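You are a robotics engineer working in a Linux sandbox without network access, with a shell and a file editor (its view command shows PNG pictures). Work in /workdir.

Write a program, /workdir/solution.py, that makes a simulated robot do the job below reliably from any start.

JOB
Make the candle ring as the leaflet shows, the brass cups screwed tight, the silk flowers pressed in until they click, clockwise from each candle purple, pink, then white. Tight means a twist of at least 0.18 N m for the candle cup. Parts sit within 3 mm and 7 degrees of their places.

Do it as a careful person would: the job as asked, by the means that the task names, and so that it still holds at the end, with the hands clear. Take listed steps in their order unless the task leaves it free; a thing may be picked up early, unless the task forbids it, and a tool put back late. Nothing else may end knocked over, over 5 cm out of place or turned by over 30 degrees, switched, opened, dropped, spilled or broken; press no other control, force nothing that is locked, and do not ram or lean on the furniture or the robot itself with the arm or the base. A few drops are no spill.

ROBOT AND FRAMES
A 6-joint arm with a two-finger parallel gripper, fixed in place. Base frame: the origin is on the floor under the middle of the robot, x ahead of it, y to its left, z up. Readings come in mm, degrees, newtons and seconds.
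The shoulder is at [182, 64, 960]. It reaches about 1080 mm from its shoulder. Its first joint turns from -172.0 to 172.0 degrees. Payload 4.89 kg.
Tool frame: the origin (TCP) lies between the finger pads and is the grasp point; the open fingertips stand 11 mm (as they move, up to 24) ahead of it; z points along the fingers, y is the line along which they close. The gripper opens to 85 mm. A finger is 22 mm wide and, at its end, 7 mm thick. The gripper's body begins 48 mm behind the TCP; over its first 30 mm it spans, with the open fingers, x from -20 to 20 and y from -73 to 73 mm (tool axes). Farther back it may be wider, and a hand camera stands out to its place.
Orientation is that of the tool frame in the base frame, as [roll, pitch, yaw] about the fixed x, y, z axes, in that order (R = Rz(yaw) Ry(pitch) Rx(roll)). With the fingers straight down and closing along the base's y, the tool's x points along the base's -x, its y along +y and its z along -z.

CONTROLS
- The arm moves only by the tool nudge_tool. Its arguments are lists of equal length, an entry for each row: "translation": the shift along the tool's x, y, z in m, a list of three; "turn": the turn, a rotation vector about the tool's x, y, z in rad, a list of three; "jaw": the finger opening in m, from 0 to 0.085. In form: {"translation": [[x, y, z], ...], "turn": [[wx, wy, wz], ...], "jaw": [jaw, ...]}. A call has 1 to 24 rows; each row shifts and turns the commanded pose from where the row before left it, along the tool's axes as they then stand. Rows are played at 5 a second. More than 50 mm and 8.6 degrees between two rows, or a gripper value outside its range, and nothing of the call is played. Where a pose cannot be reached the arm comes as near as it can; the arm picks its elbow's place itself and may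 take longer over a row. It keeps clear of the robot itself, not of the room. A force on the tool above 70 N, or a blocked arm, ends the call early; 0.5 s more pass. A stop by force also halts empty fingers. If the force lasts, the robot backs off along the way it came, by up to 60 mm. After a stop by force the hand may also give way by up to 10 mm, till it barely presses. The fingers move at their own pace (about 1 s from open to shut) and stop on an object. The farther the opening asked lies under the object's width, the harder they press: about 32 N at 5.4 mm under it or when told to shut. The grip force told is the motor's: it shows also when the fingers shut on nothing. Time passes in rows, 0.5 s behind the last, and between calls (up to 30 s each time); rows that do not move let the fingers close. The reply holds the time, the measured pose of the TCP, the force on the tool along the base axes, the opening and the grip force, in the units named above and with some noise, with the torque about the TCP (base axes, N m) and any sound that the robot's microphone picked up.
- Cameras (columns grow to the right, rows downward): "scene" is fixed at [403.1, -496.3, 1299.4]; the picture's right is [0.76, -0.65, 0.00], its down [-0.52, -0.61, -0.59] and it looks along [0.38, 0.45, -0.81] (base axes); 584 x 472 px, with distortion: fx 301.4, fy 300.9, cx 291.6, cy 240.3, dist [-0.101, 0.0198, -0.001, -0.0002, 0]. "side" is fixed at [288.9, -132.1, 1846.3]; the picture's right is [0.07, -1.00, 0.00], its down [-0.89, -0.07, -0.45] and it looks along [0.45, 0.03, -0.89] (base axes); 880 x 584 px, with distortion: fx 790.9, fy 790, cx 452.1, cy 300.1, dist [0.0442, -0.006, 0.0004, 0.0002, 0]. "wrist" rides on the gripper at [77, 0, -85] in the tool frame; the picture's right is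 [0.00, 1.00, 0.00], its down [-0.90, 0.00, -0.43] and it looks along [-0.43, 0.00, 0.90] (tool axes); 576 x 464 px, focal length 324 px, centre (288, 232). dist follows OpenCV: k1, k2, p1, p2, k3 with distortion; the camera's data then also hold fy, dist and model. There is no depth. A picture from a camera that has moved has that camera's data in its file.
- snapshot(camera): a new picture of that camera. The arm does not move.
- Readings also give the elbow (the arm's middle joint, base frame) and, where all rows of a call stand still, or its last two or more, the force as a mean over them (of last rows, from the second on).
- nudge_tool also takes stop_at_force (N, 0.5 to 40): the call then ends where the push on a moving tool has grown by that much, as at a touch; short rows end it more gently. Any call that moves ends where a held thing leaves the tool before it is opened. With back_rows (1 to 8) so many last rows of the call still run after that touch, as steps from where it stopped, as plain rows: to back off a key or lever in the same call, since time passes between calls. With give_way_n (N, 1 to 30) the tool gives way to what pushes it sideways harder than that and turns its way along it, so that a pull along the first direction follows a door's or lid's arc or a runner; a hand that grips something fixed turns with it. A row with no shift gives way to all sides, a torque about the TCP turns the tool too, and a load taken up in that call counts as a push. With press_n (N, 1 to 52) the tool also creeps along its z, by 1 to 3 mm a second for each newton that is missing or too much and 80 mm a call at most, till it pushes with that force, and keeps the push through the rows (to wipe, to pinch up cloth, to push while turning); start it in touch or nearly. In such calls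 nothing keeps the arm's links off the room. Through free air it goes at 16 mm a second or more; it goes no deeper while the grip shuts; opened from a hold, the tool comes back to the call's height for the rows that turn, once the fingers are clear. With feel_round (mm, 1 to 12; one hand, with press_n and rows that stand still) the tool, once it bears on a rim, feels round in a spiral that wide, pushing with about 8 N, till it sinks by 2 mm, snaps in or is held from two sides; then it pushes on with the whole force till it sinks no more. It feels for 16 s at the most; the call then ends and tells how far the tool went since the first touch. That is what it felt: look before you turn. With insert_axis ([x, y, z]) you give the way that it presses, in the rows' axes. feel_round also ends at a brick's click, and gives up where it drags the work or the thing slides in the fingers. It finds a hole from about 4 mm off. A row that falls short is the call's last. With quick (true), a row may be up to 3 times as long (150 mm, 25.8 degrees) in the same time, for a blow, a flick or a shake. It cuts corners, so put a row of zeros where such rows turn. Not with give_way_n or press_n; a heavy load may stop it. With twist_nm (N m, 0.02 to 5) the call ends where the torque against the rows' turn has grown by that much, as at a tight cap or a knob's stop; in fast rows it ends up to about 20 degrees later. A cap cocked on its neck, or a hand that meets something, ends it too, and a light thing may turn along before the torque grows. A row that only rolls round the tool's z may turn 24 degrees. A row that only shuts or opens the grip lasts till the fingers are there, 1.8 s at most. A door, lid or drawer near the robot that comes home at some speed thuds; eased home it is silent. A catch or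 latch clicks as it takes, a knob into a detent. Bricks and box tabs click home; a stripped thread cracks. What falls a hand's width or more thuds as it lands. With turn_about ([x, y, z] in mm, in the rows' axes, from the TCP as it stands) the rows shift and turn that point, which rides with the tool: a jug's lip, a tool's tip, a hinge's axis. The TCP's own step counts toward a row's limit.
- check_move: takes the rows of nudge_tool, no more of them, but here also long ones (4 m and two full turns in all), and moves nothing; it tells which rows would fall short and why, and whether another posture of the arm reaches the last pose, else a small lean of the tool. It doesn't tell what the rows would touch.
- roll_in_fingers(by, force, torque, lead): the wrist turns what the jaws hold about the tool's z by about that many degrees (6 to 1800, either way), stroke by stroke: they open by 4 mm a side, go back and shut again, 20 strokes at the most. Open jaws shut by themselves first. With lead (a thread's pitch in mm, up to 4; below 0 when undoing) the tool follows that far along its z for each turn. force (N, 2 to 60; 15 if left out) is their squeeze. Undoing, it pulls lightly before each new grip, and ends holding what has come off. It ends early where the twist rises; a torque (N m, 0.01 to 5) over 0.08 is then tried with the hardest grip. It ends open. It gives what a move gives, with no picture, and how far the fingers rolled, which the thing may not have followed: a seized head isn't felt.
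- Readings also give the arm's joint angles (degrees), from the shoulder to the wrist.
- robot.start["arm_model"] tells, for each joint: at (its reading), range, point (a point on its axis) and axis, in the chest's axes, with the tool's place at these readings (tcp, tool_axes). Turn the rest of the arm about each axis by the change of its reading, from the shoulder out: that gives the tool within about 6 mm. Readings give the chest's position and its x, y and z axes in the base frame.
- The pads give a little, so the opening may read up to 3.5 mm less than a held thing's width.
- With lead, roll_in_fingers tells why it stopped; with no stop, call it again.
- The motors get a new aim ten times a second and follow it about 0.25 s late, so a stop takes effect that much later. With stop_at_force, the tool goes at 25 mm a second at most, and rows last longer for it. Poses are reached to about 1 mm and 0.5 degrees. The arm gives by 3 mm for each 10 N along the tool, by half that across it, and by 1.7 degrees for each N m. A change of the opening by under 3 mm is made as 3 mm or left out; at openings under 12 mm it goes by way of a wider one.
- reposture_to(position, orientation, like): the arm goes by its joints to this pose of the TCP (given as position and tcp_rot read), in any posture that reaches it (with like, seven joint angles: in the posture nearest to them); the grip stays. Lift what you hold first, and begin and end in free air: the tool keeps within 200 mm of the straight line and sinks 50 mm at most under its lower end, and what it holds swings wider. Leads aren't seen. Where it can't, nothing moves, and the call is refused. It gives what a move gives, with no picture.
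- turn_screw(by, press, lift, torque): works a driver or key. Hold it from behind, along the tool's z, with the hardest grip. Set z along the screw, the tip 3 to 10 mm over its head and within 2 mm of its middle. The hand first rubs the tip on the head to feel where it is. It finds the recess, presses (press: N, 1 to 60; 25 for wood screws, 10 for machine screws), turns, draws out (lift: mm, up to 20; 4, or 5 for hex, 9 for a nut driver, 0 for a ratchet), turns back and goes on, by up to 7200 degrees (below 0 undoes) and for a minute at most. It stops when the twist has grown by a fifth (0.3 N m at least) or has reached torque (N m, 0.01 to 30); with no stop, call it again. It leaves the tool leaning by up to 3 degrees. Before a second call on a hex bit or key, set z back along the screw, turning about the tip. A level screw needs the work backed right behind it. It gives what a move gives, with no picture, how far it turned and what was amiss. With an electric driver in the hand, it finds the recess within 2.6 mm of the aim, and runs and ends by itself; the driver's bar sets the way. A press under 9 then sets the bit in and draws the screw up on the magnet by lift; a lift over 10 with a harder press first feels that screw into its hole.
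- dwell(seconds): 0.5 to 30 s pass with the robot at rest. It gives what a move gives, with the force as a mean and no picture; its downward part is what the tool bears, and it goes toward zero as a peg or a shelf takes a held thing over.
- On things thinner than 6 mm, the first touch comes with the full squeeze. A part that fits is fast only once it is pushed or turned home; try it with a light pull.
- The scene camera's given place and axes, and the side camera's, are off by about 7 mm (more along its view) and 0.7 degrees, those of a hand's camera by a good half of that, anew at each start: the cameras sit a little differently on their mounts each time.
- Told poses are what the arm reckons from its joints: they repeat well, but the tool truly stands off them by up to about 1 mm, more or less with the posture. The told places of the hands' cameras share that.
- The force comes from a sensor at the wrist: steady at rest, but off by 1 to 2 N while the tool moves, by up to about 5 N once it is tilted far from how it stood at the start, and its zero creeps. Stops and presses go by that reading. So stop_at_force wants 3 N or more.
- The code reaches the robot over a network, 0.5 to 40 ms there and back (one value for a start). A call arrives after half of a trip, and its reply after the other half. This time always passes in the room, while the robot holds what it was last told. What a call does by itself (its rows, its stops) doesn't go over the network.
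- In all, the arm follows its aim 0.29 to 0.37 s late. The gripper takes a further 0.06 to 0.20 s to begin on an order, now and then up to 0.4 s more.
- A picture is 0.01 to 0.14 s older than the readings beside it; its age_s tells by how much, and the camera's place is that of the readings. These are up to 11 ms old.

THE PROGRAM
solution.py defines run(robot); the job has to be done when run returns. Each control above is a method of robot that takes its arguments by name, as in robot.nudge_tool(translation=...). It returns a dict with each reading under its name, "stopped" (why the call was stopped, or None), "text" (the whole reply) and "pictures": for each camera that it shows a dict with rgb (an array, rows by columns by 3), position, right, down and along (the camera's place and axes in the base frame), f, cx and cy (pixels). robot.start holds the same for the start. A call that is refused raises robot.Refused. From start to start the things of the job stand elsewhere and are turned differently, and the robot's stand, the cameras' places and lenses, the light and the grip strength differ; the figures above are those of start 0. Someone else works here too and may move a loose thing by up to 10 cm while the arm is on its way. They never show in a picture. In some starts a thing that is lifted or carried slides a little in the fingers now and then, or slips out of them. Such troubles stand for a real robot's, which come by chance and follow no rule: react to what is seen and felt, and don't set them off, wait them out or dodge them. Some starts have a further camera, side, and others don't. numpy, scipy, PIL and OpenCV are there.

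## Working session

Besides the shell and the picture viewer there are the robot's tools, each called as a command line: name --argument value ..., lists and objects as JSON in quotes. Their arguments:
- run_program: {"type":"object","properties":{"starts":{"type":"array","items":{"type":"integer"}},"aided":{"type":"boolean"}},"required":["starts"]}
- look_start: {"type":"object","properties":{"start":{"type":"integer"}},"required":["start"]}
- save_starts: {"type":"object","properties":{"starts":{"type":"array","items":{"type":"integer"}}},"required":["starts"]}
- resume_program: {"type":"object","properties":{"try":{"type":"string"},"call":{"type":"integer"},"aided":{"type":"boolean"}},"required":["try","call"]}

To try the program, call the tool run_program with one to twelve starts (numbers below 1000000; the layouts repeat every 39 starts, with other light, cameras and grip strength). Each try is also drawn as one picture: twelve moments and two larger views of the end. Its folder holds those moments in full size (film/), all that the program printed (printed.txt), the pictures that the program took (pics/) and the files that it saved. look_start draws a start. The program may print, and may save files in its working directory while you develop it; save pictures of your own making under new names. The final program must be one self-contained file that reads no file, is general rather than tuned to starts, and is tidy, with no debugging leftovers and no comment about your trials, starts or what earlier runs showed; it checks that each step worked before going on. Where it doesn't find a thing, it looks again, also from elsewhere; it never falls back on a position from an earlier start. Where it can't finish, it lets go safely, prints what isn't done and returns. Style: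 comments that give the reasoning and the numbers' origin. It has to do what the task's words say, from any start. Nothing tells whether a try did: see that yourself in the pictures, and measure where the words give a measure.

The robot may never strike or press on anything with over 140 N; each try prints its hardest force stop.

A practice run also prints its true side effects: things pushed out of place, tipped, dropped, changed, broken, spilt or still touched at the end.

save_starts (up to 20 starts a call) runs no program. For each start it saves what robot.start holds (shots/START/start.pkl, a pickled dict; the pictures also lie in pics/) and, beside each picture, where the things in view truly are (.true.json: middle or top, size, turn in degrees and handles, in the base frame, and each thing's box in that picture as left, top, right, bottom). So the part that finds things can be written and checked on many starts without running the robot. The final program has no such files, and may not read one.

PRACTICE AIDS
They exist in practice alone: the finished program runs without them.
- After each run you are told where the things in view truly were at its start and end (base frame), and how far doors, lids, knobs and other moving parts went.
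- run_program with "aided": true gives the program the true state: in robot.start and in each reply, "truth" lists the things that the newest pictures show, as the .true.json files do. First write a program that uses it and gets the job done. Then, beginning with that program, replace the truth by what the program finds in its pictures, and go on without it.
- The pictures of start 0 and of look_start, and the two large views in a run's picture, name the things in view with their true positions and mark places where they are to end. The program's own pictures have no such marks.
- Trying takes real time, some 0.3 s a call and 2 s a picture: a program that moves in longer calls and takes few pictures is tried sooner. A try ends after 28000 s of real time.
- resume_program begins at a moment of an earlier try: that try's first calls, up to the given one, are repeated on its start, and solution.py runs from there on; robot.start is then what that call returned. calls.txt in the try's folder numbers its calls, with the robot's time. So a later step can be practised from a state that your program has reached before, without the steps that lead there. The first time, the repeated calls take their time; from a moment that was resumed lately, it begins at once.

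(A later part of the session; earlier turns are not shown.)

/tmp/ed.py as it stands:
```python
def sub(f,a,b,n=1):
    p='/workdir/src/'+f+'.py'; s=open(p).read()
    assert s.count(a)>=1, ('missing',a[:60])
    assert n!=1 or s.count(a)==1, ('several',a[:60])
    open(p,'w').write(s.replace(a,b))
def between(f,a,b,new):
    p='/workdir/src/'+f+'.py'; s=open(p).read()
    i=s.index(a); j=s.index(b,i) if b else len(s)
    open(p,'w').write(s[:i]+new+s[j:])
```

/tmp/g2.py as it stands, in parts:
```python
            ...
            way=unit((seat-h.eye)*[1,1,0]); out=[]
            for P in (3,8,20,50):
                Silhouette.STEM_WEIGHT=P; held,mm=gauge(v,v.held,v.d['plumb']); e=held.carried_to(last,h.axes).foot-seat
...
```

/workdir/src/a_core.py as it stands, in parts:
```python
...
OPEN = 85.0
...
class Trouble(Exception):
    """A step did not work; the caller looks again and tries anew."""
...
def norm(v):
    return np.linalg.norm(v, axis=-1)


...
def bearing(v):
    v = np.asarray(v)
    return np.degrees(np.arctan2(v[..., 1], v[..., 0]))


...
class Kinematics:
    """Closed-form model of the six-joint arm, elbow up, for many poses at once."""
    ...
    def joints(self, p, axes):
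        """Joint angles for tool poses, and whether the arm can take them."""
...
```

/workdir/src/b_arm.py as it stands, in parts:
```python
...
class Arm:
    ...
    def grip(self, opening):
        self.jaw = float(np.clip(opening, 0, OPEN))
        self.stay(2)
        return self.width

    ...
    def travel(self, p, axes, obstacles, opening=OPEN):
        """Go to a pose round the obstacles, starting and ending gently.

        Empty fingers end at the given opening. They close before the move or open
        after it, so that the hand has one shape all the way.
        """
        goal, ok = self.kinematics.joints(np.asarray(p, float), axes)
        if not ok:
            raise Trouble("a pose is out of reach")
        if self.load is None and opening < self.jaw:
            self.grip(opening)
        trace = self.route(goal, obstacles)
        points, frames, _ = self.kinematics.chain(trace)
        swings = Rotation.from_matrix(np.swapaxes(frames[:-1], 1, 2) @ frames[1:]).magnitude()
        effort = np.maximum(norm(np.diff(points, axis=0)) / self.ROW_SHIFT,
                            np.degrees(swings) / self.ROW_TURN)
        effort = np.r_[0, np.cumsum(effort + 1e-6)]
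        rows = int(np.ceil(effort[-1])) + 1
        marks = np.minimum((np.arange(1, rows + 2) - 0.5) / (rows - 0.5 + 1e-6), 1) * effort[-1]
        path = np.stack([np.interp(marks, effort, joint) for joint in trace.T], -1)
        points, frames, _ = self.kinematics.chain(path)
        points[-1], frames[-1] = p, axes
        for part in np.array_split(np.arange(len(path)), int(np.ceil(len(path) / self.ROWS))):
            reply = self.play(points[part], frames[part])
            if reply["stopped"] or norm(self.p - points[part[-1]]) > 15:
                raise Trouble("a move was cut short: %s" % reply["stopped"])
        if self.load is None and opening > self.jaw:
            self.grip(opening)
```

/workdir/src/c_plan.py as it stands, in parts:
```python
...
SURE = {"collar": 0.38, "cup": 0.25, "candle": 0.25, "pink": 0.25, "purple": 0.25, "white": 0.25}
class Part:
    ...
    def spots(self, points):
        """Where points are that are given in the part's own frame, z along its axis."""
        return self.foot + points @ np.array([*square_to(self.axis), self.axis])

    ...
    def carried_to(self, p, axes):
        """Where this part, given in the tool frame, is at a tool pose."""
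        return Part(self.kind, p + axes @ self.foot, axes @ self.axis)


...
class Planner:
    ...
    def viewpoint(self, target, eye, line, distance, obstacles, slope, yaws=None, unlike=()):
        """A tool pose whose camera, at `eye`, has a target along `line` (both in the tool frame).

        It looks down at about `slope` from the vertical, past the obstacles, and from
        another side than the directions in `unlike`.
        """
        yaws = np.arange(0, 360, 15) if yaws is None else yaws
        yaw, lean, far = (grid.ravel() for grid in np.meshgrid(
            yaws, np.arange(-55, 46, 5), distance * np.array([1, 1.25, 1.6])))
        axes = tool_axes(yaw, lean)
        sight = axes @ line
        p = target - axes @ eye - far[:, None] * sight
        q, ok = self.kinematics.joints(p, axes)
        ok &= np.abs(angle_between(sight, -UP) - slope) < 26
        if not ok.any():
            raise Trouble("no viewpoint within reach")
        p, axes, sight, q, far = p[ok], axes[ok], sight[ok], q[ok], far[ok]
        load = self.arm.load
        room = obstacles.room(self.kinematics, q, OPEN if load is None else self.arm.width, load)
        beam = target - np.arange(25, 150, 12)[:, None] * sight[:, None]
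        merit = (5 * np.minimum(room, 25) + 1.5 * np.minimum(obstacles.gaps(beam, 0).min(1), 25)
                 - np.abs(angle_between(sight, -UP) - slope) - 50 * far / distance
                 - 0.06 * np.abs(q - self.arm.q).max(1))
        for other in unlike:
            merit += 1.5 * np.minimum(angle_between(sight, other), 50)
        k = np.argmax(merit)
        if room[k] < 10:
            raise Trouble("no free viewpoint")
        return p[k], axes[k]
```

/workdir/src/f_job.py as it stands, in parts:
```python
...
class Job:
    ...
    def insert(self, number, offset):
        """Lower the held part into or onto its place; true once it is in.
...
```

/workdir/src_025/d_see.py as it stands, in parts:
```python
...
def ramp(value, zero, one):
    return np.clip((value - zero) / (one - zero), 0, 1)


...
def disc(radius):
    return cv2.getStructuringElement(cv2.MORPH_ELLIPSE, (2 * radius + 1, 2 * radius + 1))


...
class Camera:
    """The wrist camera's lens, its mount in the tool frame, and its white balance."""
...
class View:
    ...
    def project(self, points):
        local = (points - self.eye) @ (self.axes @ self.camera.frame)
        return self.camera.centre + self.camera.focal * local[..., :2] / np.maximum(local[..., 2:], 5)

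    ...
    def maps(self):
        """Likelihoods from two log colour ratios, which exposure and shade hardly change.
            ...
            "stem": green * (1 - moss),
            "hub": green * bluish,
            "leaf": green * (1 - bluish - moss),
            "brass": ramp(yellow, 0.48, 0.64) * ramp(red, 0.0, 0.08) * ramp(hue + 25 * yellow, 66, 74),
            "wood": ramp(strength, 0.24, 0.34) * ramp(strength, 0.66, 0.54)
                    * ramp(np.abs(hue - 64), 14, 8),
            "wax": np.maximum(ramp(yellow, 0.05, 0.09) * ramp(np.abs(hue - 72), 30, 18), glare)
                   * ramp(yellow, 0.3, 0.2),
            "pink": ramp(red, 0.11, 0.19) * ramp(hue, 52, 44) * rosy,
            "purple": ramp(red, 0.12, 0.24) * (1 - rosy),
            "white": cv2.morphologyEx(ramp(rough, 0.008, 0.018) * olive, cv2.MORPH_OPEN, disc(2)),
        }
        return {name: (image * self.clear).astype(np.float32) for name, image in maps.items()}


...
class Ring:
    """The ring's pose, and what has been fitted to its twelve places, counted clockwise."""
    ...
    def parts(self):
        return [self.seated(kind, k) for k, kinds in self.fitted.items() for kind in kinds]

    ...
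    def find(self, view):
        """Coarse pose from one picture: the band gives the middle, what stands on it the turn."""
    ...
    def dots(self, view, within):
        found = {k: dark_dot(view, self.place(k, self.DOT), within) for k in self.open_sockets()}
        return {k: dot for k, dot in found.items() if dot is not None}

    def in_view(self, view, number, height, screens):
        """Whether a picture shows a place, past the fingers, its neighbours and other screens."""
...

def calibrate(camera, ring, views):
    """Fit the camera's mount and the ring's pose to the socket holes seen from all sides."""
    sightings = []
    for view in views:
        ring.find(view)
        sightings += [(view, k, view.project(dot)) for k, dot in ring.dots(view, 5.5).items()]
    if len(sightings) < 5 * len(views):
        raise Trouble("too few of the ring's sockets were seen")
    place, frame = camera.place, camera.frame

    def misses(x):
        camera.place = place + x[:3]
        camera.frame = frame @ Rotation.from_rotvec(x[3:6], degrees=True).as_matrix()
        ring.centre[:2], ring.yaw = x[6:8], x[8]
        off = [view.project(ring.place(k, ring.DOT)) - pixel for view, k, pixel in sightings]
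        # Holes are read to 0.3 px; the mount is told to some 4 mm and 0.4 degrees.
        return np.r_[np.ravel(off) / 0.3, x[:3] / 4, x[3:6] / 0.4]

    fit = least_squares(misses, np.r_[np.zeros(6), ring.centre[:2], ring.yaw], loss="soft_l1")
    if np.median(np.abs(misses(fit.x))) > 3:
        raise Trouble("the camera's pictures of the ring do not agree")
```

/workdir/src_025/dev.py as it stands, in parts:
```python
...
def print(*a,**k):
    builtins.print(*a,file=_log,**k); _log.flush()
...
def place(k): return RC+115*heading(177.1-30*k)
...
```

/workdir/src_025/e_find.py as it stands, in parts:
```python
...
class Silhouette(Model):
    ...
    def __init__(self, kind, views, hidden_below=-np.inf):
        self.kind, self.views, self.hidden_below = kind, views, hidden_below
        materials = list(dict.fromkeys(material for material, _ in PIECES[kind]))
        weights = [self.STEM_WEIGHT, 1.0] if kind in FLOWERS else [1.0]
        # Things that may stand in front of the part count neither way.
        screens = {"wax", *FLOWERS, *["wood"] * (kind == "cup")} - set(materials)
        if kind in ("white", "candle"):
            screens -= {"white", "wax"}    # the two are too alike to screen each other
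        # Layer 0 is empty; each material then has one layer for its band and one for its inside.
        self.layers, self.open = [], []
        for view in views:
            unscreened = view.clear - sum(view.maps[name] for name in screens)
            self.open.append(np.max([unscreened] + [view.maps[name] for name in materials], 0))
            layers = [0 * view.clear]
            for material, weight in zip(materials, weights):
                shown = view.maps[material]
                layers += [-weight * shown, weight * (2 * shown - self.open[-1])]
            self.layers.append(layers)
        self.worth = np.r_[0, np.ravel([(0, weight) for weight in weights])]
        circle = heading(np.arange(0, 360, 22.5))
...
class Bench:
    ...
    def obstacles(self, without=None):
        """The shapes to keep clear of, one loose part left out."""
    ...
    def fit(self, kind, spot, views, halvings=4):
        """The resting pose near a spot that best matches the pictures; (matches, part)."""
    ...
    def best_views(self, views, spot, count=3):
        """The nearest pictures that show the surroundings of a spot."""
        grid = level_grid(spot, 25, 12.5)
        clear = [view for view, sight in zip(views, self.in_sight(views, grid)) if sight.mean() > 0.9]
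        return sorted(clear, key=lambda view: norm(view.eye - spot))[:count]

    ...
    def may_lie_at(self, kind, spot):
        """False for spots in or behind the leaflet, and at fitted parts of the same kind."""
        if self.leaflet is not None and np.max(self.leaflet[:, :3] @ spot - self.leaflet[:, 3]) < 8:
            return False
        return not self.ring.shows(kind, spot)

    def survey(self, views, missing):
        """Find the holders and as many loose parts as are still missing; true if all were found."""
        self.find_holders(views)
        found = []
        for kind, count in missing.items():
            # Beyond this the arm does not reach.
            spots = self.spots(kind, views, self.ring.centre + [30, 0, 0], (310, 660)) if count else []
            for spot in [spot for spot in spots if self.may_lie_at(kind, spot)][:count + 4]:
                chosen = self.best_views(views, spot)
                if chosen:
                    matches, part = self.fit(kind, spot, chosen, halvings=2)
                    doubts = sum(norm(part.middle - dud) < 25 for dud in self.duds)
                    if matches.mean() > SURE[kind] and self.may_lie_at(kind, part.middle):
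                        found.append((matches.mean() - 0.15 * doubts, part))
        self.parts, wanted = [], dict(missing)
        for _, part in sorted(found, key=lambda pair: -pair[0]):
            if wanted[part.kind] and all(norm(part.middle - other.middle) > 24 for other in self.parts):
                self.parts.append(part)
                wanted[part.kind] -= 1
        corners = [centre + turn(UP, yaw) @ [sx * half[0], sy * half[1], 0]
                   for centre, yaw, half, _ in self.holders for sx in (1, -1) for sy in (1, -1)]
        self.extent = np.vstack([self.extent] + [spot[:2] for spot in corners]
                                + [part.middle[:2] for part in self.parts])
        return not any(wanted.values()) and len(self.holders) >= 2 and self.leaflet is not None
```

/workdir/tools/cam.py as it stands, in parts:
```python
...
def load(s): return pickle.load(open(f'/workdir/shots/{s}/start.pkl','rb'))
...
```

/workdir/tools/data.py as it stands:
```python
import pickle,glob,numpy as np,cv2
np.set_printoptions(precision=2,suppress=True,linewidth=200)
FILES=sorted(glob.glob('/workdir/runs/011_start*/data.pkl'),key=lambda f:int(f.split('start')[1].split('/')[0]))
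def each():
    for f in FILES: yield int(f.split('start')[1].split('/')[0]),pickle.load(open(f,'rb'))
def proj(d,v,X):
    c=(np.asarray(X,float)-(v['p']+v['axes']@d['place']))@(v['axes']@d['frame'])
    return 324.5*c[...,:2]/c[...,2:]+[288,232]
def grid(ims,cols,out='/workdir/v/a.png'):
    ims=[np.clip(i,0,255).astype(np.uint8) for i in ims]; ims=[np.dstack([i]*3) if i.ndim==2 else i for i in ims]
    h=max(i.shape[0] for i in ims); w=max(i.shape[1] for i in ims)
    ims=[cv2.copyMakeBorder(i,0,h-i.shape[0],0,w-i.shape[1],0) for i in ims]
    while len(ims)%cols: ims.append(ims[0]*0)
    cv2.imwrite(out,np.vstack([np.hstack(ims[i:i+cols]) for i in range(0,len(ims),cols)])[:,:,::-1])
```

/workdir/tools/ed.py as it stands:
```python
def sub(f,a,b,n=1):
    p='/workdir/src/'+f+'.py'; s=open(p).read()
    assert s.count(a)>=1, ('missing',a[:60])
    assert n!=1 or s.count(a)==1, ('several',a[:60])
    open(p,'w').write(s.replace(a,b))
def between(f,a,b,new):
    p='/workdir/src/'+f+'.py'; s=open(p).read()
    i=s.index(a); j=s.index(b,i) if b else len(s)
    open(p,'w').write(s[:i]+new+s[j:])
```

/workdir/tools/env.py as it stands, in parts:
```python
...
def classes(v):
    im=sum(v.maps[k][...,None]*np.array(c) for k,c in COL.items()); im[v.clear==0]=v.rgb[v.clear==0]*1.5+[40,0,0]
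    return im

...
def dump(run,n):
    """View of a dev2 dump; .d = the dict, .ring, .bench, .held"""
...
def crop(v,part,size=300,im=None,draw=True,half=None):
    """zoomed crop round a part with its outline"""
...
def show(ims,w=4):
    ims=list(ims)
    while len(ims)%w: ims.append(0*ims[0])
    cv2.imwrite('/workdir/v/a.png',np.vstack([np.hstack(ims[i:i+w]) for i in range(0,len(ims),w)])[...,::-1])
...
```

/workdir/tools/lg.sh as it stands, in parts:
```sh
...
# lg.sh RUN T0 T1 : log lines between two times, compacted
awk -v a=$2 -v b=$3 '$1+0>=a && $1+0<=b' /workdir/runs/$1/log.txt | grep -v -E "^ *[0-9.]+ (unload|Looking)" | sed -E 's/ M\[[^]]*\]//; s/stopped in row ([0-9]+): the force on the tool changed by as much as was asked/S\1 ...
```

```bash
cd /workdir && cat > /tmp/a.py <<'E'
exec(open('/workdir/tools/env.py').read())
import glob,json
run='027_start1045'
fs=sorted(glob.glob(f'runs/{run}/pics/*wrist.json')); print(len(fs),len(glob.glob(f'runs/{run}/v*.pkl')),fs[:3]); print(json.load(open(fs[1])))
for n,f in enumerate(fs[:30],1):
    j=json.load(open(f)); v=dump(run,n)
    if n==1: c0=Camera(j,v.p,v.axes)
    c=Camera(j,v.p,v.axes); print(n,c.place-c0.place,Rotation.from_matrix(c0.frame.T@c.frame).as_rotvec(degrees=True),j.get('age_s'))
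E
python /tmp/a.py; grep -h "set_up ()" runs/02[347]*/log.txt runs/01[45]*/log.txt | sed -E 's/.*mount//; s/\[[0-9.]+s\]//' | sort -u | tr '\n' ' '
```

```text
293 292 ['runs/027_start1045/pics/000_wrist.json', 'runs/027_start1045/pics/002_wrist.json', 'runs/027_start1045/pics/005_wrist.json']
{'position': [389.4, 0.4, 1300.2], 'right': [0.0036, 1.0, -0.0004], 'down': [0.8152, -0.0026, 0.5792], 'along': [0.5792, -0.0024, -0.8152], 'f': 324.5, 'cx': 288.0, 'cy': 232.0, 'age_s': 0.019}
1 [0. 0. 0.] [0. 0. 0.] 0.017
2 [-131.81 -142.62 -217.88] [-11.85  -0.42   0.48] 0.019
3 [ -91.46  502.99 -122.59] [-9.88 -0.39 -0.7 ] 0.019
4 [ -91.86  503.76 -124.02] [-9.76  0.13  0.14] 0.035
5 [ -92.68  503.68 -124.56] [-10.2    0.25   0.15] 0.028
6 [ -93.06  504.27 -126.01] [-9.56 -0.8  -0.43] 0.033
7 [ -52.47  -27.36 -252.01] [13.95  0.36  0.16] 0.039
8 [ -93.69   22.88 -123.23] [-9.9  -0.29 -0.38] 0.031
9 [ -51.75  419.17 -183.14] [-41.88  -0.44  -0.03] 0.046
10 [   8.03  361.   -102.61] [-36.48  -5.52  60.37] 0.016
11 [-161.63  231.75  -90.91] [11.99 -5.02 90.58] 0.028
12 [ -76.61  316.76 -158.72] [-12.32  -7.92 150.31] 0.038
13 [-232.84  730.26   19.77] [15.2  -4.11 60.46] 0.041
14 [ -92.23   29.82 -123.98] [-10.46   0.01  -0.53] 0.041
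15 [ -94.78   32.67 -124.24] [-9.56 -0.49 -0.23] 0.033
16 [ -91.12   30.24 -123.63] [-9.96 -0.23  0.37] 0.038
17 [ -92.17   30.89 -124.92] [-10.    -0.13  -0.53] 0.041
18 [-144.8   659.62 -167.88] [26.06 -0.18  0.21] 0.023
19 [ -93.07  543.96 -125.7 ] [-9.71  0.04 -0.05] 0.037
20 [-153.92  441.99 -272.12] [-25.42  31.12 -32.82] 0.019
21 [ 11.2  387.58  25.56] [-72.26  -0.39  64.72] 0.034
22 [-350.52  324.12  -76.03] [ 73.95   2.94 -24.12] 0.047
23 [-83.86 695.05  98.5 ] [-32.51 -56.1  118.34] 0.019
24 [-376.63  272.63 -160.52] [40.9  -7.04 12.1 ] 0.024
25 [-169.96  167.4   -36.75] [-25.67   9.74  -9.35] 0.019
26 [ 33.33 225.35  54.01] [-77.96   0.42 -32.95] 0.035
27 [-284.81  393.53 -113.52] [ 63.17  10.93 -79.01] 0.026
28 [ 65.06 381.87 146.61] [-50.41 -33.76  70.22] 0.047
29 [-326.66  189.33 -194.29] [ 39.55  13.16 -28.58] 0.04
30 [-213.97  481.41   21.24] [-51.02 -34.12  71.5 ] 0.045
  22.4  ! set_up () the ring was not found   23.0  ! set_up () the ring was not found   55.3  ! set_up () the ring was not found   57.4  ! set_up () the ring was not found   88.4  ! set_up () the ring was not found   90.5  ! set_up () the ring was not found  [ 69.6   3.  -79.7]   [ 70.1   2.1 -80.2]   [ 71.5   1.4 -81.1]   [ 71.8   6.  -79.7]   [ 72.    6.3 -79.5]   [ 72.6  -1.2 -81.4]   [ 73.2  -1.5 -81.4]   [ 73.5   2.8 -84.8]   [ 73.7   0.8 -87.4]   [ 73.9  -1.  -79.8]   [ 74.5   3.3 -84.1]   [ 74.9   0.2 -85.6]   [ 74.9   1.1 -87. ]   [ 75.   -1.2 -81.6]   [ 75.2   4.9 -83.9]   [ 75.3   0.2 -85.3]   [ 75.6  -1.3 -81.7]   [ 76.    3.8 -84.6]   [ 76.1   3.8 -85.9]   [ 76.1  -0.8 -83.3]   [ 76.4  -1.8 -80.6]   [ 76.5  -3.1 -79.4]   [ 76.8  -0.5 -92.3]   [ 76.9   3.3 -85.3]   [ 76.9  -1.2 -81. ]   [ 76.9  -1.3 -82.4]   [ 77.    0.4 -81.1]   [ 77.   -3.2 -79.3]   [ 77.1  -1.3 -80.9]   [ 77.8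   1.6 -90.2]   [ 77.9   0.9 -82.8]   [ 78.    0.4 -80.9]   [ 78.    3.5 -81.1]   [ 78.2   1.9 -87.9]   [ 78.4   0.7 -87.9]   [ 78.6   0.3 -83.7]   [ 78.6   2.1 -87.5]   [ 78.9   0.6 -89.9]   [ 78.9  -4.3 -86. ]   [ 79.8  -1.9 -91.9]   [ 80.1  -7.4 -92.4]   [ 80.3  -1.6 -91.9]   [ 80.3  -2.1 -82.9]   [ 80.5   1.2 -91.1]   [ 80.7   2.1 -91.1]   [ 80.9  -1.1 -93.7]  
```

```bash
cd /workdir && sed -i 's/enumerate(fs\[:30\],1)/enumerate(fs[1:31],1)/; s/; print(json.load(open(fs\[1\])))//' /tmp/a.py && python /tmp/a.py | tr '\n' ';'
```

```text
293 292 ['runs/027_start1045/pics/000_wrist.json', 'runs/027_start1045/pics/002_wrist.json', 'runs/027_start1045/pics/005_wrist.json'];1 [0. 0. 0.] [0. 0. 0.] 0.019;2 [-0.06 -0.02  0.38] [0.06 0.05 0.  ] 0.019;3 [0.11 0.15 0.16] [ 0.09  0.02 -0.01] 0.035;4 [ 0.12 -0.18  0.4 ] [ 0.04  0.05 -0.03] 0.028;5 [ 0.36 -0.07  0.12] [ 0.09  0.03 -0.01] 0.033;6 [ 0.07 -0.19  0.1 ] [ 0.    0.08 -0.05] 0.039;7 [ 0.17 -0.28  0.01] [0.04 0.06 0.03] 0.031;8 [-0.24  0.03 -0.09] [0.07 0.1  0.01] 0.046;9 [ 0.37 -0.05  0.54] [ 0.05  0.03 -0.01] 0.016;10 [-0.06  0.09  0.48] [-0.01  0.11  0.02] 0.028;11 [-1.   -0.32  0.53] [-0.01  0.01  0.04] 0.038;12 [ 0.   -0.83  0.53] [ 0.05  0.04 -0.03] 0.041;13 [ 0.15 -0.26  0.14] [ 0.09 -0.01 -0.01] 0.041;14 [0.07 0.07 0.48] [ 0.09  0.01 -0.05] 0.033;15 [0.1  0.01 0.51] [ 0.08  0.04 -0.06] 0.038;16 [ 0.17 -0.11  0.34] [ 0.04  0.07 -0.02] 0.041;17 [0.23 0.04 0.27] [ 0.    0.07 -0.02] 0.023;18 [-0.01  0.01 -0.01] [ 0.04 -0.02  0.02] 0.037;19 [-0.07 -0.18  0.29] [0.03 0.08 0.02] 0.019;20 [-0.05 -0.41  0.31] [0.06 0.   0.01] 0.034;21 [0.07 0.15 0.97] [0.   0.03 0.01] 0.047;22 [ 0.08  0.3  -0.14] [0.07 0.   0.  ] 0.019;23 [-0.81  0.23  0.24] [-0.03  0.06 -0.04] 0.024;24 [-0.96 -0.07  0.6 ] [0.03 0.08 0.02] 0.019;25 [-0.94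  0.09  0.45] [0.02 0.05 0.06] 0.035;26 [-0.32  0.26  0.31] [ 0.05 -0.   -0.06] 0.026;27 [-0.22  0.2   0.02] [0.09 0.01 0.01] 0.047;28 [-0.91  0.34  0.26] [0.02 0.05 0.04] 0.04;29 [-0.42  0.62  0.45] [0.04 0.04 0.04] 0.045;30 [-0.91 -0.09 -0.25] [0.02 0.06 0.02] 0.025;
```

```bash
cd /workdir && cat > /tmp/a.py <<'E'
exec(open('/workdir/tools/env.py').read())
run='027_start1045'
after=dump(run,19); told=dump(run,9).camera
def sight(ns):
    S=[]
    for n in ns:
        v=dump(run,n); v.camera=after.camera; r=Ring(after.ring.centre); r.yaw=after.ring.yaw
        car=[] if v.held is None else [v.held.carried_to(v.p,v.axes)]
        r.fitted=v.ring.fitted if n>12 else r.fitted
        S+=[(v,k,v.project(d)) for k,d in r.dots(v,7.5 if n>12 else 5.5).items() if n<13 or r.in_view(v,k,r.DOT,car)]
    return S
def ba(S,freez=False,hard=True):
    c=Camera.__new__(Camera); c.__dict__.update(told.__dict__); r=Ring(after.ring.centre); z=r.centre[2]
    for v,_,_ in S: v.camera=c
    def m(x):
        c.place=told.place+x[:3]; c.frame=told.frame@Rotation.from_rotvec(x[3:6],degrees=True).as_matrix(); r.centre[:2],r.yaw=x[6:8],x[8]; r.centre[2]=z+x[9]*freez
        o=np.ravel([v.project(r.place(k,r.DOT))-p for v,k,p in S])/0.3
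        if hard: o=np.sign(o)*np.sqrt(2*(np.sqrt(1+o*o)-1))
        return np.r_[o,x[:3]/4,x[3:6]/0.4,x[9]/5]
    f=least_squares(m,np.r_[np.zeros(6),r.centre[:2],after.ring.yaw,0],loss='linear' if hard else 'soft_l1'); m(f.x)
    e={}
    for v,k,p in S: e.setdefault(v.n,[]).append(norm(v.project(r.place(k,r.DOT))-p))
    print(f.x,'cost %.0f'%f.cost,{n:round(float(np.median(x)),2) for n,x in e.items()})
ba(sight([9,10,11,12]),hard=False); ba(sight([9,10,11,12])); ba(sight([9,10,11])); ba(sight([9,10,12]))
ba(sight([9,10,11,12,23,24,28,29])); ba(sight([9,10,11,12,23,24,28,29]),True); ba(sight([23,24,28,29,30,31,32,33,34]),True)
for n in (9,10,11,12): v=dump(run,n); print(n,v.axes[:,2],bearing(v.axes[:,0]),Kinematics(pickle.load(open('shots/31/start.pkl','rb'))).joints(v.p,v.axes)[0])
E
python /tmp/a.py
```

```text
[ -7.04   2.96   5.71  -0.63   0.14   0.27 607.13  -2.18   0.61   0.  ] cost 40 {9: 0.27, 10: 0.7, 11: 0.42, 12: 0.55}
[ -7.09   2.95   5.68  -0.62   0.14   0.25 607.13  -2.18   0.63   0.  ] cost 41 {9: 0.28, 10: 0.69, 11: 0.43, 12: 0.56}
[ -8.13   3.01   5.03  -0.4    0.2   -0.   606.94  -2.05   0.9    0.  ] cost 25 {9: 0.29, 10: 0.49, 11: 0.32}
[ -6.85   3.04   5.8   -0.72   0.1   -0.04 607.23  -2.44   0.9    0.  ] cost 19 {9: 0.32, 10: 0.31, 12: 0.22}
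[ -6.05   3.81   6.08  -0.84  -0.01   0.17 607.14  -2.17   0.69   0.  ] cost 64 {9: 0.19, 10: 0.88, 11: 0.48, 12: 0.46, 23: 0.3, 24: 0.28, 28: 0.66, 29: 0.68}
[ -6.66   3.56   5.01  -0.67   0.04   0.07 607.15  -2.22   0.82   0.9 ] cost 53 {9: 0.34, 10: 0.47, 11: 0.48, 12: 0.57, 23: 0.34, 24: 0.61, 28: 0.57, 29: 0.67}
[ -7.92   3.45   3.73  -0.27   0.07   0.11 607.35  -2.61   0.83   1.73] cost 34 {23: 0.32, 24: 0.59, 28: 0.29, 29: 0.23, 30: 0.67, 31: 0.4, 32: 0.3, 33: 0.28, 34: 1.47}
9 [-0.  0. -1.] -179.9 [-16.83   6.9  109.05 115.89  89.81 -16.93]
10 [-0.25 -0.44 -0.86] -120.40000000000002 [  1.85  27.78  90.96 101.67 115.29 -53.94]
11 [ 0.07 -0.04 -1.  ] -29.80000000000001 [ -15.66    6.35  111.06  122.07   91.17 -165.9 ]
12 [-0.25  0.43 -0.86] 119.7 [-28.33  28.54  87.16  89.28  74.82  28.31]
```

```bash
cd /workdir && cat > /tmp/a.py <<'E'
exec(open('/workdir/tools/env.py').read())
import glob
_ls=least_squares
def least_squares(f,x,**k):
    r=_ls(f,x,**k); r2=_ls(f,r.x,**{**k,'max_nfev':3000,'ftol':1e-12,'xtol':1e-12}); r3=_ls(f,_ls(f,x).x,**k); print('nfev',r.nfev,r.status,'cost %.0f %.0f %.0f'%(r.cost,r2.cost,r3.cost),'roll %.2f %.2f %.2f'%(r.x[5],r2.x[5],r3.x[5]),len(r.fun)//2,end=' '); return r
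for d in sorted(glob.glob('runs/02[347]_*')):
    run=d[5:]
    try: vs=[dump(run,n) for n in range(1,22)]
    except Exception: continue
    close=[v for v in vs if 'set_up' in v.d['by'] and 'look_at' in v.d['by']][:4]
    if not close: continue
    c=close[0].camera
    for v in close: v.camera=c
    print(run,end=' '); calibrate(c,close[0].ring,close); print()
E
python /tmp/a.py
```

```text
023_start39 nfev 14 2 cost 13 13 13 roll -0.44 -0.44 -0.44 38 
023_start49 nfev 20 2 cost 12 12 12 roll 0.12 0.12 0.12 39 
023_start52 nfev 13 2 cost 15 15 15 roll -0.29 -0.29 -0.29 39 
023_start70 nfev 19 2 cost 35 35 35 roll -0.16 -0.16 -0.16 39 
023_start71 nfev 17 3 cost 16 16 16 roll -1.04 -1.04 -1.04 39 
023_start72 nfev 18 2 cost 18 18 18 roll 0.05 0.05 0.05 39 
023_start73 nfev 17 2 cost 19 19 19 roll -0.10 -0.10 -0.10 39 
023_start74 nfev 15 2 cost 18 18 18 roll 0.21 0.21 0.21 39 
023_start75 nfev 13 4 cost 12 12 12 roll -0.05 -0.05 -0.05 39 
023_start77 nfev 22 2 cost 14 14 14 roll 0.64 0.64 0.64 39 
024_start1014 nfev 17 4 cost 23 23 23 roll -0.02 -0.02 -0.02 38 
024_start1015 nfev 19 4 cost 17 17 17 roll 1.13 1.13 1.13 39 
024_start1016 nfev 19 3 cost 18 18 18 roll 0.21 0.21 0.21 39 
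024_start1017 nfev 18 2 cost 14 14 14 roll 0.12 0.12 0.12 39 
024_start1018 nfev 20 2 cost 13 13 13 roll 0.34 0.34 0.34 39 
024_start1019 nfev 14 2 cost 17 17 17 roll -0.05 -0.05 -0.05 39 
024_start1020 nfev 16 3 cost 13 13 13 roll -0.02 -0.02 -0.02 39 
024_start1024 nfev 12 2 cost 22 22 22 roll 0.15 0.15 0.15 39 
024_start1045 nfev 21 2 cost 225 225 225 roll -0.56 -0.56 -0.56 34 
024_start1046 nfev 21 2 cost 15 15 15 roll 0.17 0.17 0.17 39 
024_start1047 nfev 17 2 cost 18 18 18 roll 0.04 0.04 0.04 39 
024_start1048 nfev 14 2 cost 31 31 31 roll -0.11 -0.11 -0.11 39 
027_start1015 nfev 15 3 cost 17 17 17 roll -0.12 -0.12 -0.12 39 
027_start1018 nfev 20 2 cost 17 17 17 roll 0.24 0.24 0.24 39 
027_start1019 nfev 11 2 cost 13 13 13 roll -0.10 -0.10 -0.10 39 
027_start1020 nfev 14 2 cost 18 18 18 roll -0.43 -0.43 -0.43 39 
027_start1024 nfev 12 2 cost 16 16 16 roll -0.19 -0.19 -0.19 39 
027_start1045 nfev 23 2 cost 494 494 494 roll -1.78 -1.78 -1.78 33 
027_start1046 nfev 18 2 cost 22 22 22 roll 0.41 0.41 0.41 39 
027_start1047 nfev 17 2 cost 13 13 13 roll 0.13 0.13 0.13 39 
```

```bash
cd /workdir && cat > /tmp/a.py <<'E'
exec(open('/workdir/tools/env.py').read())
close=[dump('027_start1045',n) for n in (9,10,11,12)]; r=close[0].ring; print(r.centre,r.yaw); ims=[]
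for v in close:
    r.find(v); d=r.dots(v,5.5); print(v.n,r.centre,r.yaw,len(d)); im=v.rgb.copy()
    for k in range(12): cv2.circle(im,tuple(v.project(r.place(k,r.DOT)).round().astype(int).tolist()),7,(0,255,255) if k in d else (255,0,0),1)
    ims.append(im)
show(ims,2)
E
python /tmp/a.py
```

```text
[593.02 -16.7  739.  ] 0.0
9 [598.02  -5.7  739.  ] 1.0 9
10 [612.02 -12.7  739.  ] -1.5 7
11 [617.02  -2.7  739.  ] 1.0 9
12 [602.02  -1.7  739.  ] 1.5 5
```

```bash
cd /workdir && python - <<'E'
import sys; sys.path.insert(0,'tools')
from ed import *
between('d_see','def calibrate(camera, ring, views):',None,'''def calibrate(camera, ring, views):
    """Fit the camera's mount and the ring's pose to the socket holes seen from all sides."""
    place, frame = camera.place, camera.frame

    def pixels_off(x):
        camera.place = place + x[:3]
        camera.frame = frame @ Rotation.from_rotvec(x[3:6], degrees=True).as_matrix()
        ring.centre[:2], ring.yaw = x[6:8], x[8]
        return np.array([view.project(ring.place(k, ring.DOT)) - pixel for view, k, pixel in sightings])

    def misses(x):
        # Holes are read to 0.3 px, and a far miss counts little, for it is no hole.
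        # The mount is told to some 4 mm and 0.4 degrees.
        off = np.ravel(pixels_off(x)) / 0.3
        return np.r_[off / (1 + (off / 3) ** 2) ** 0.25, x[:3] / 4, x[3:6] / 0.4]

    # With the told mount each picture puts the ring elsewhere. After a first fit they
    # agree, and the holes are read again where they are then expected.
    x = None
    for within in (5.5, 5.5, 3.0):
        sightings = []
        for view in views:
            if x is None:
                ring.find(view)
            sightings += [(view, k, view.project(dot)) for k, dot in ring.dots(view, within).items()]
        if len(sightings) < 5 * len(views):
            break
        x = least_squares(misses, np.r_[np.zeros(6), ring.centre[:2], ring.yaw] if x is None else x).x
        good = np.sum(norm(pixels_off(x)) < 1.5)
    else:
        if good >= 6 * len(views):
            return
    camera.place, camera.frame = place, frame
    raise Trouble("the camera's pictures of the ring do not agree")
''')
sub('c_plan','''        load = self.arm.load
        room = obstacles.room(self.kinematics, q, OPEN if load is None else self.arm.width, load)
''','''        if self.arm.load is None:    # the fingers may close there next, so nothing may be between them
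            room = np.min([obstacles.room(self.kinematics, q, width) for width in (OPEN, 45, 10)], 0)
        else:
            room = obstacles.room(self.kinematics, q, self.arm.width, self.arm.load)
''')
sub('b_arm','''        if self.load is None and opening < self.jaw:
            self.grip(opening)
''','''        if self.load is None and opening < self.jaw and self.grip(opening) > opening + 4:
            self.grip(OPEN)
            raise Trouble("something is between the fingers")
''')
E
cat > /tmp/a.py <<'E'
exec(open('/workdir/tools/env.py').read())
import glob
for d in sorted(glob.glob('runs/02[347]_*')):
    run=d[5:]
    try: vs=[dump(run,n) for n in range(1,22)]
    except Exception: continue
    close=[v for v in vs if 'set_up' in v.d['by'] and 'look_at' in v.d['by']][:4]
    if not close: continue
    c=close[0].camera; f0=c.frame; p0=c.place; r=close[0].ring
    for v in close: v.camera=c
    calibrate(c,r,close); e=[norm(v.project(x)-v.project(r.place(k,r.DOT))) for v in close for k,x in r.dots(v,3).items()]
    print(run[9:],c.place-p0,Rotation.from_matrix(f0.T@c.frame).as_rotvec(degrees=True),len(e),'%.2f %.2f'%(np.median(e),max(e)),end=' | ')
E
python /tmp/a.py
```

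```text
39 [ 1.9   1.55 -3.06] [ 0.11 -0.32 -0.43] 35 0.25 0.51 | 49 [ 3.55 -2.34 -7.05] [-0.27 -0.24  0.18] 36 0.22 0.55 | 52 [0.11 0.71 3.62] [-0.22 -0.19 -0.25] 36 0.22 0.58 | 70 [ 0.87  3.77 -0.32] [-0.31  0.05 -0.21] 36 0.50 1.04 | 71 [ 2.38 -0.42  1.36] [-0.35  0.21 -0.81] 36 0.23 0.80 | 72 [-5.56  0.67  3.6 ] [-0.05  0.37 -0.  ] 36 0.23 0.78 | 73 [-1.12  4.4  -0.04] [-0.18 -0.28 -0.08] 36 0.26 0.57 | 74 [-0.78 -1.55  2.88] [ 0.08 -0.1   0.14] 36 0.25 0.92 | 75 [ 0.87 -0.95  2.43] [-0.25  0.13 -0.19] 36 0.24 0.56 | 77 [-0.2  -0.47 -7.75] [-0.1  -0.33  0.64] 36 0.22 0.51 | 1014 [ 2.27  1.05 -5.19] [-0.65 -0.05 -0.02] 35 0.29 0.66 | 1015 [ 4.09  0.4  -6.41] [-0.14  0.02  0.82] 36 0.20 0.89 | 1016 [-1.21  4.17 -1.46] [0.19 0.38 0.21] 36 0.25 0.74 | 1017 [-2.13  4.22  0.86] [-0.44  0.01  0.15] 36 0.23 0.59 | 1018 [-0.25 -3.71  5.46] [-0.05  0.04  0.35] 36 0.24 0.68 | 1019 [-1.01  0.7  -0.21] [ 0.41 -0.15  0.  ] 36 0.25 0.65 | 1020 [-2.99 -1.95  3.43] [ 0.23  0.1  -0.02] 36 0.23 0.80 | 1024 [-0.62 -0.94  4.07] [-0.28  0.22  0.07] 36 0.25 0.77 | 1045 [-6.96  3.22  5.84] [-0.69  0.11  0.38] 35 0.47 1.18 | 1046 [-4.89  6.92  5.2 ] [-0.12 -0.18  0.22] 36 0.25 0.49 | 1047 [-2.19  1.71 -2.43] [-0.39  0.01  0.05] 36 0.25 0.74 | 1048 [ 1.25  1.01 -5.3 ] [-0.12 -0.19 -0.05] 36 0.47 0.94 | 1015 [ 4.15  0.99 -6.45] [-0.15  0.06 -0.17] 36 0.25 0.62 | 1018 [-0.81 -3.72  5.22] [0.01 0.04 0.33] 36 0.24 0.60 | 1019 [-1.49  0.46 -0.39] [ 0.47 -0.07 -0.21] 36 0.24 0.52 | 1020 [-3.4  -1.37  3.51] [ 0.31  0.04 -0.44] 36 0.24 0.80 | 1024 [-0.7  -0.7   3.85] [-0.28  0.2  -0.15] 36 0.25 0.61 | 1045 [-7.31  3.01  5.61] [-0.59  0.12  0.32] 35 0.56 0.96 | 1046 [-5.07  6.73  5.12] [-0.1  -0.17  0.5 ] 36 0.24 0.86 | 1047 [-3.22  1.55 -2.84] [-0.15 -0.    0.04] 36 0.24 0.64 | 
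```

```bash
cd /workdir; grep -E "survey|Looking|DROPPED" runs/027_start1045/log.txt | awk '$1>900' | sed -E 's/survey \(.*\) -> /survey /; s/0\.[0-9]+<(candle|cup|collar|white)[^>]*>//g; s/holders.*//' | tr -s ' ' | cut -c1-200 | head -12;  grep -E "survey|Looking|DROPPED" runs/027_start1046/log.txt | sed -E 's/survey \(.*\) -> /survey /; s/0\.[0-9]+<(candle|cup|collar|white|pink)[^>]*>//g; s/holders.*//' | tr -s ' ' | cut -c1-200 | sed -n 8,26p
```

```text
 945.9 Looking again: no purple was found.
 967.3 survey False V157 
 991.5 survey False V164 0.28<purple [ 803.7 -318. 776. ] t119.0 y158> 
1115.8 Looking again: the purple did not go into its place.
1150.5 survey False V187 
1174.1 survey False V194 
1174.1 Looking again: no purple was found.
1201.8 survey False V201 
1225.9 survey False V208 
1225.9 Looking again: no purple was found.
1253.9 survey False V215 
1277.8 survey False V222 
 293.3 survey False V53 0.80<purple [ 518. -307.6 745.5] t0.0 y0> 0.33<purple [ 780.5 -615.6 739.5] t0.0 y0> 
 318.7 survey True V60 0.81<purple [ 518. -307.6 745.5] t0.0 y0> 0.45<purple [ 814.6 -605.9 746.6] t64.0 y-158> 0.29<purple [ 840. -355.1 739.5] t0.0 y0> 
 404.9 DROPPED pink at [ 661.1 -128.3 965.1]
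 406.9 Looking again: a move was cut short: forced drop.
 430.4 survey False V75 0.81<purple [ 516.9 -308.1 745.5] t0.0 y0> 0.34<purple [ 781.4 -618.1 739.5] t0.0 y0> 
 453.0 survey True V82 0.80<purple [ 516.9 -307.6 745.5] t0.0 y0> 0.41<purple [ 781.4 -616.1 739.5] t0.0 y0> 0.30<purple [ 838.9 -355.6 739.5] t0.0 y0> 
 638.3 DROPPED purple at [ 800.8 -422.9 888.2]
 640.4 Looking again: a move was cut short: forced drop.
 663.2 survey False V105 0.82<purple [ 518.4 -308.5 745.5] t0.0 y0> 
 686.5 survey False V112 0.82<purple [ 518.4 -308.5 745.5] t0.0 y0> 
 745.9 Looking again: no purple was found.
 767.1 survey False V124 
 790.8 survey False V131 
 790.8 Looking again: no purple was found.
 816.9 survey False V138 
 840.1 survey False V145 
 840.1 Looking again: no purple was found.
 868.5 survey False V152 
 892.6 survey False V159 
```

```bash
cd /workdir && cat > /tmp/a.py <<'E'
exec(open('/workdir/tools/env.py').read())
ims=[]
for run,ns,spot in (('027_start1045',range(195,209),[729,-323,760]),('027_start1046',range(47,54),[837,-353,770]),('027_start1046',range(47,54),[780,-617,770]),('027_start1046',range(118,132),[800,-423,760])):
    vs=[dump(run,n) for n in ns]; b=vs[0].bench; spot=np.array(spot,float)
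    sp=b.spots('purple',vs,b.ring.centre+[30,0,0],(310,660)); print(run,[s.round().tolist() for s in sp])
    spot=min(sp,key=lambda s:norm(s-spot)); ch=b.best_views(vs,spot); m,p=b.fit('purple',spot,ch,halvings=2); print(m,p.foot,p.tilt)
    for v in ch[:2]: ims+=[crop(v,p,300,im=v.rgb*1.5,half=30),crop(v,p,300,im=classes(v),half=30)]
show(ims,4)
E
python /tmp/a.py
```

```text
027_start1045 [[728.0, -65.0, 771.0], [513.0, -63.0, 771.0], [733.0, -315.0, 771.0]]
[ 0.35  0.41 -0.48] [ 717.73 -329.26  740.28] 48.99999999999999
027_start1046 [[840.0, -355.0, 771.0], [520.0, -308.0, 771.0], [783.0, -618.0, 771.0]]
[0.26 0.21 0.1 ] [ 842.04 -355.22  739.5 ] 0.0
027_start1046 [[840.0, -355.0, 771.0], [520.0, -308.0, 771.0], [783.0, -618.0, 771.0]]
[0.33] [ 780.54 -615.72  739.5 ] 0.0
027_start1046 [[771.0, -167.0, 771.0], [556.0, -164.0, 771.0], [804.0, -512.0, 771.0]]
[0.57 0.39 0.41] [ 756.73 -473.34  774.11] 112.0
```

View /workdir/v/a.png

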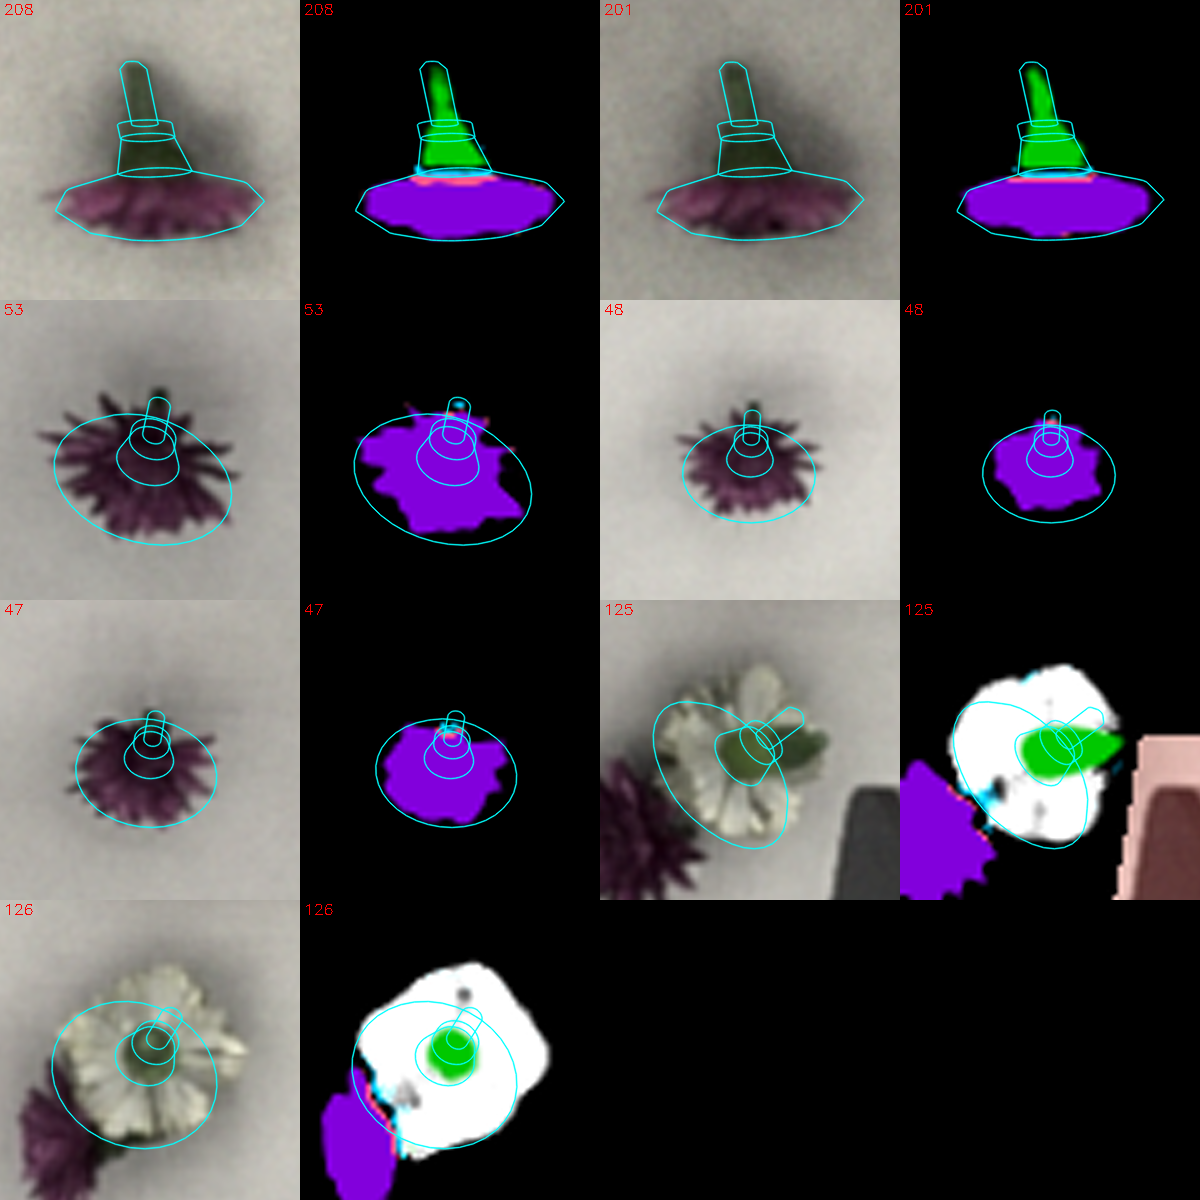

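```bash
cd /workdir && python - <<'E'
import sys; sys.path.insert(0,'tools')
from ed import *
sub('e_find','''        # Things that may stand in front of the part count neither way.''','''        # Things that may stand in front of the part count little against it.''')
sub('e_find','unscreened = view.clear - sum(view.maps[name] for name in screens)','unscreened = view.clear - 0.7 * np.max([view.maps[name] for name in screens], 0)')
E
cat > /tmp/s.py <<'E'
exec(open('/workdir/tools/env.py').read())
import glob,sys
from multiprocessing import Pool
def f(run):
    vs=[dump(run,n) for n in range(1,26)]
    a=[v for v in vs if 'inspect' in v.d['by']][0]; b=a.bench
    ov=[v for v in vs if 'overview' in v.d['by'] and v.n<a.n][:7]
    for v in ov: v.camera=a.camera
    out={}
    for kind in ('pink','purple'):
        res=[]
        for dil in (0,1):
            if dil:
                for v in ov: v.maps[kind]=cv2.dilate(v.maps[kind],disc(1))
            res.append([np.median(b.fit(kind,p.middle,b.best_views(ov,p.middle),2)[0]) for p in b.parts if p.kind==kind and b.best_views(ov,p.middle)])
        out[kind]=np.array(res).T
    return out
runs=[d[5:] for d in sorted(glob.glob('runs/02[34]_*')) if len(glob.glob(d+'/v*.pkl'))>40]
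with Pool(2) as P: R=P.map(f,runs)
for k in ('pink','purple'):
    x=np.vstack([r[k] for r in R]); print(k,len(x),np.percentile(x,[0,5,25,50,90],axis=0).T)
E
python /tmp/s.py
```

```text
pink 66 [[0.45 0.57 0.64 0.74 0.84]
 [0.56 0.65 0.73 0.82 0.87]]
purple 65 [[0.15 0.24 0.5  0.66 0.74]
 [0.37 0.46 0.67 0.76 0.82]]
```

```bash
cd /workdir && python - <<'E'
import sys; sys.path.insert(0,'tools')
from ed import *
sub('d_see','''            "pink": ramp(red, 0.11, 0.19) * ramp(hue, 52, 44) * rosy,
            "purple": ramp(red, 0.12, 0.24) * (1 - rosy),
''','''            # Dark petals lose their outermost pixel to the bright bench.
            "pink": cv2.dilate(ramp(red, 0.11, 0.19) * ramp(hue, 52, 44) * rosy, disc(1)),
            "purple": cv2.dilate(ramp(red, 0.12, 0.24) * (1 - rosy), disc(1)),
''')
between('e_find','                    doubts = sum(','        self.parts, wanted','''                    doubts = sum(norm(part.middle - dud) < 25 for dud in self.duds)
                    match = np.sort(matches)[-2:].mean()    # something may hide it in one picture
                    if match > 0.6 * SURE[kind] and self.may_lie_at(kind, part.middle):
                        found.append((match - 0.15 * doubts, part))
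''')
between('e_find','        self.parts, wanted','        corners = [centre','''        self.parts, wanted, sure = [], dict(missing), True
        for match, part in sorted(found, key=lambda pair: -pair[0]):
            if wanted[part.kind] and all(norm(part.middle - other.middle) > 24 for other in self.parts):
                self.parts.append(part)
                wanted[part.kind] -= 1
                sure &= match > SURE[part.kind]
''')
sub('e_find','return not any(wanted.values()) and len','return sure and not any(wanted.values()) and len')
E
python /tmp/t.py; sed -i 's/for P in (3,8,20,50)/for P in (3,)/' /tmp/g2.py; python /tmp/g2.py
```

```text
104 mean time 0.6505856812000275 2
49 82 pink [0.48 0.56] t58 -> [0.74 0.72] t69 d11 | free [0.74 0.72] t69 d0 low -5.3
49 215 pink [0.33 0.22] t44 -> [0.67 0.75] t158 d120 | free [0.68 0.75] t158 d0 low -0.4
52 102 white [0.5  0.68] t144 -> [0.48 0.68] t144 d1 | free [0.53 0.71] t145 d1 low -2.2
70 123 white [0.76 0.66] t111 -> [0.77 0.75] t100 d13 | free [0.79 0.78] t100 d3 low -0.8
73 114 white [0.43 0.49] t145 -> [0.41 0.52] t143 d2 | free [0.44 0.55] t146 d3 low -2.0
73 127 white [0.41 0.6 ] t101 -> [0.4  0.61] t100 d2 | free [0.44 0.65] t105 d5 low -2.9
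73 133 white [0.56 0.49] t145 -> [0.59 0.5 ] t143 d2 | free [0.63 0.53] t143 d0 low -2.2
1014 23 pink [0.55 0.49] t47 -> [0.67 0.71] t168 d134 | free [0.67 0.71] t168 d0 low -2.2
1015 47 pink [0.3  0.49] t60 -> [0.71 0.76] t62 d122 | free [0.73 0.79] t63 d1 low -1.4
1018 28 pink [ 0.84 -0.92] t50 -> [ 0.86 -0.92] t48 d5 | free [ 0.86 -0.84] t54 d8 low -8.3
1045 56 white [0.6  0.57] t121 -> [0.62 0.64] t106 d16 | free [0.62 0.66] t106 d1 low 0.9
1045 112 white [0.5  0.69] t142 -> [0.5  0.69] t142 d0 | free [0.57 0.71] t146 d4 low -2.6
1045 123 white [0.41 0.69] t146 -> [0.4  0.68] t144 d2 | free [0.4  0.68] t144 d0 low -2.5
1045 139 white [0.42 0.62] t142 -> [0.42 0.61] t142 d0 | free [0.43 0.65] t142 d1 low -1.0
pink [ 54  61  62  63  63  64  64  65  66  66  66  68  69  71  72 128 130 131 157 158 158 159 168 169 170]
  low/dang/dmid/gain pct [[-5.97, -2.21, -0.15], [0.0, 1.82, 4.71], [0.0, 1.66, 3.11], [0.0, 0.03, 0.05]]
purple [ 51  52  53  53  58  59 151 156 157 162 172 173 173 173 173 174 174 175 175 176]
  low/dang/dmid/gain pct [[-1.18, -0.35, 3.14], [0.0, 1.39, 2.89], [0.0, 0.45, 1.24], [-0.0, 0.01, 0.01]]
white [ 58  63  63  64  64  64  64  64  64  65  68  84  84  89  89  98 100 101 101 101 102 103 103 104 104 105 105 106 106 106 109 116 135 138 142 142 143 143 143 143 143 143 144 144 144 144 144 145 145
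 145 145 145 146 146 146 146 146 147 148]
  low/dang/dmid/gain pct [[-2.95, -1.59, -0.49], [0.0, 1.52, 3.99], [0.0, 1.4, 2.69], [0.0, 0.02, 0.05]]
pink 35 
 mean [0.61 0.19 0.81 1.18] 
 std  [1.04 0.98 0.03 0.73] 
 max [2.35 2.62 0.87 2.86]
purple 26 
 mean [2.31 0.2  0.73 1.57] 
 std  [1.1  0.95 0.04 0.74] 
 max [5.11 1.82 0.81 3.99]
white 15 
 mean [1.16 0.4  0.64 0.41] 
 std  [1.08 0.61 0.07 0.37] 
 max [2.98 1.92 0.74 1.64]
```

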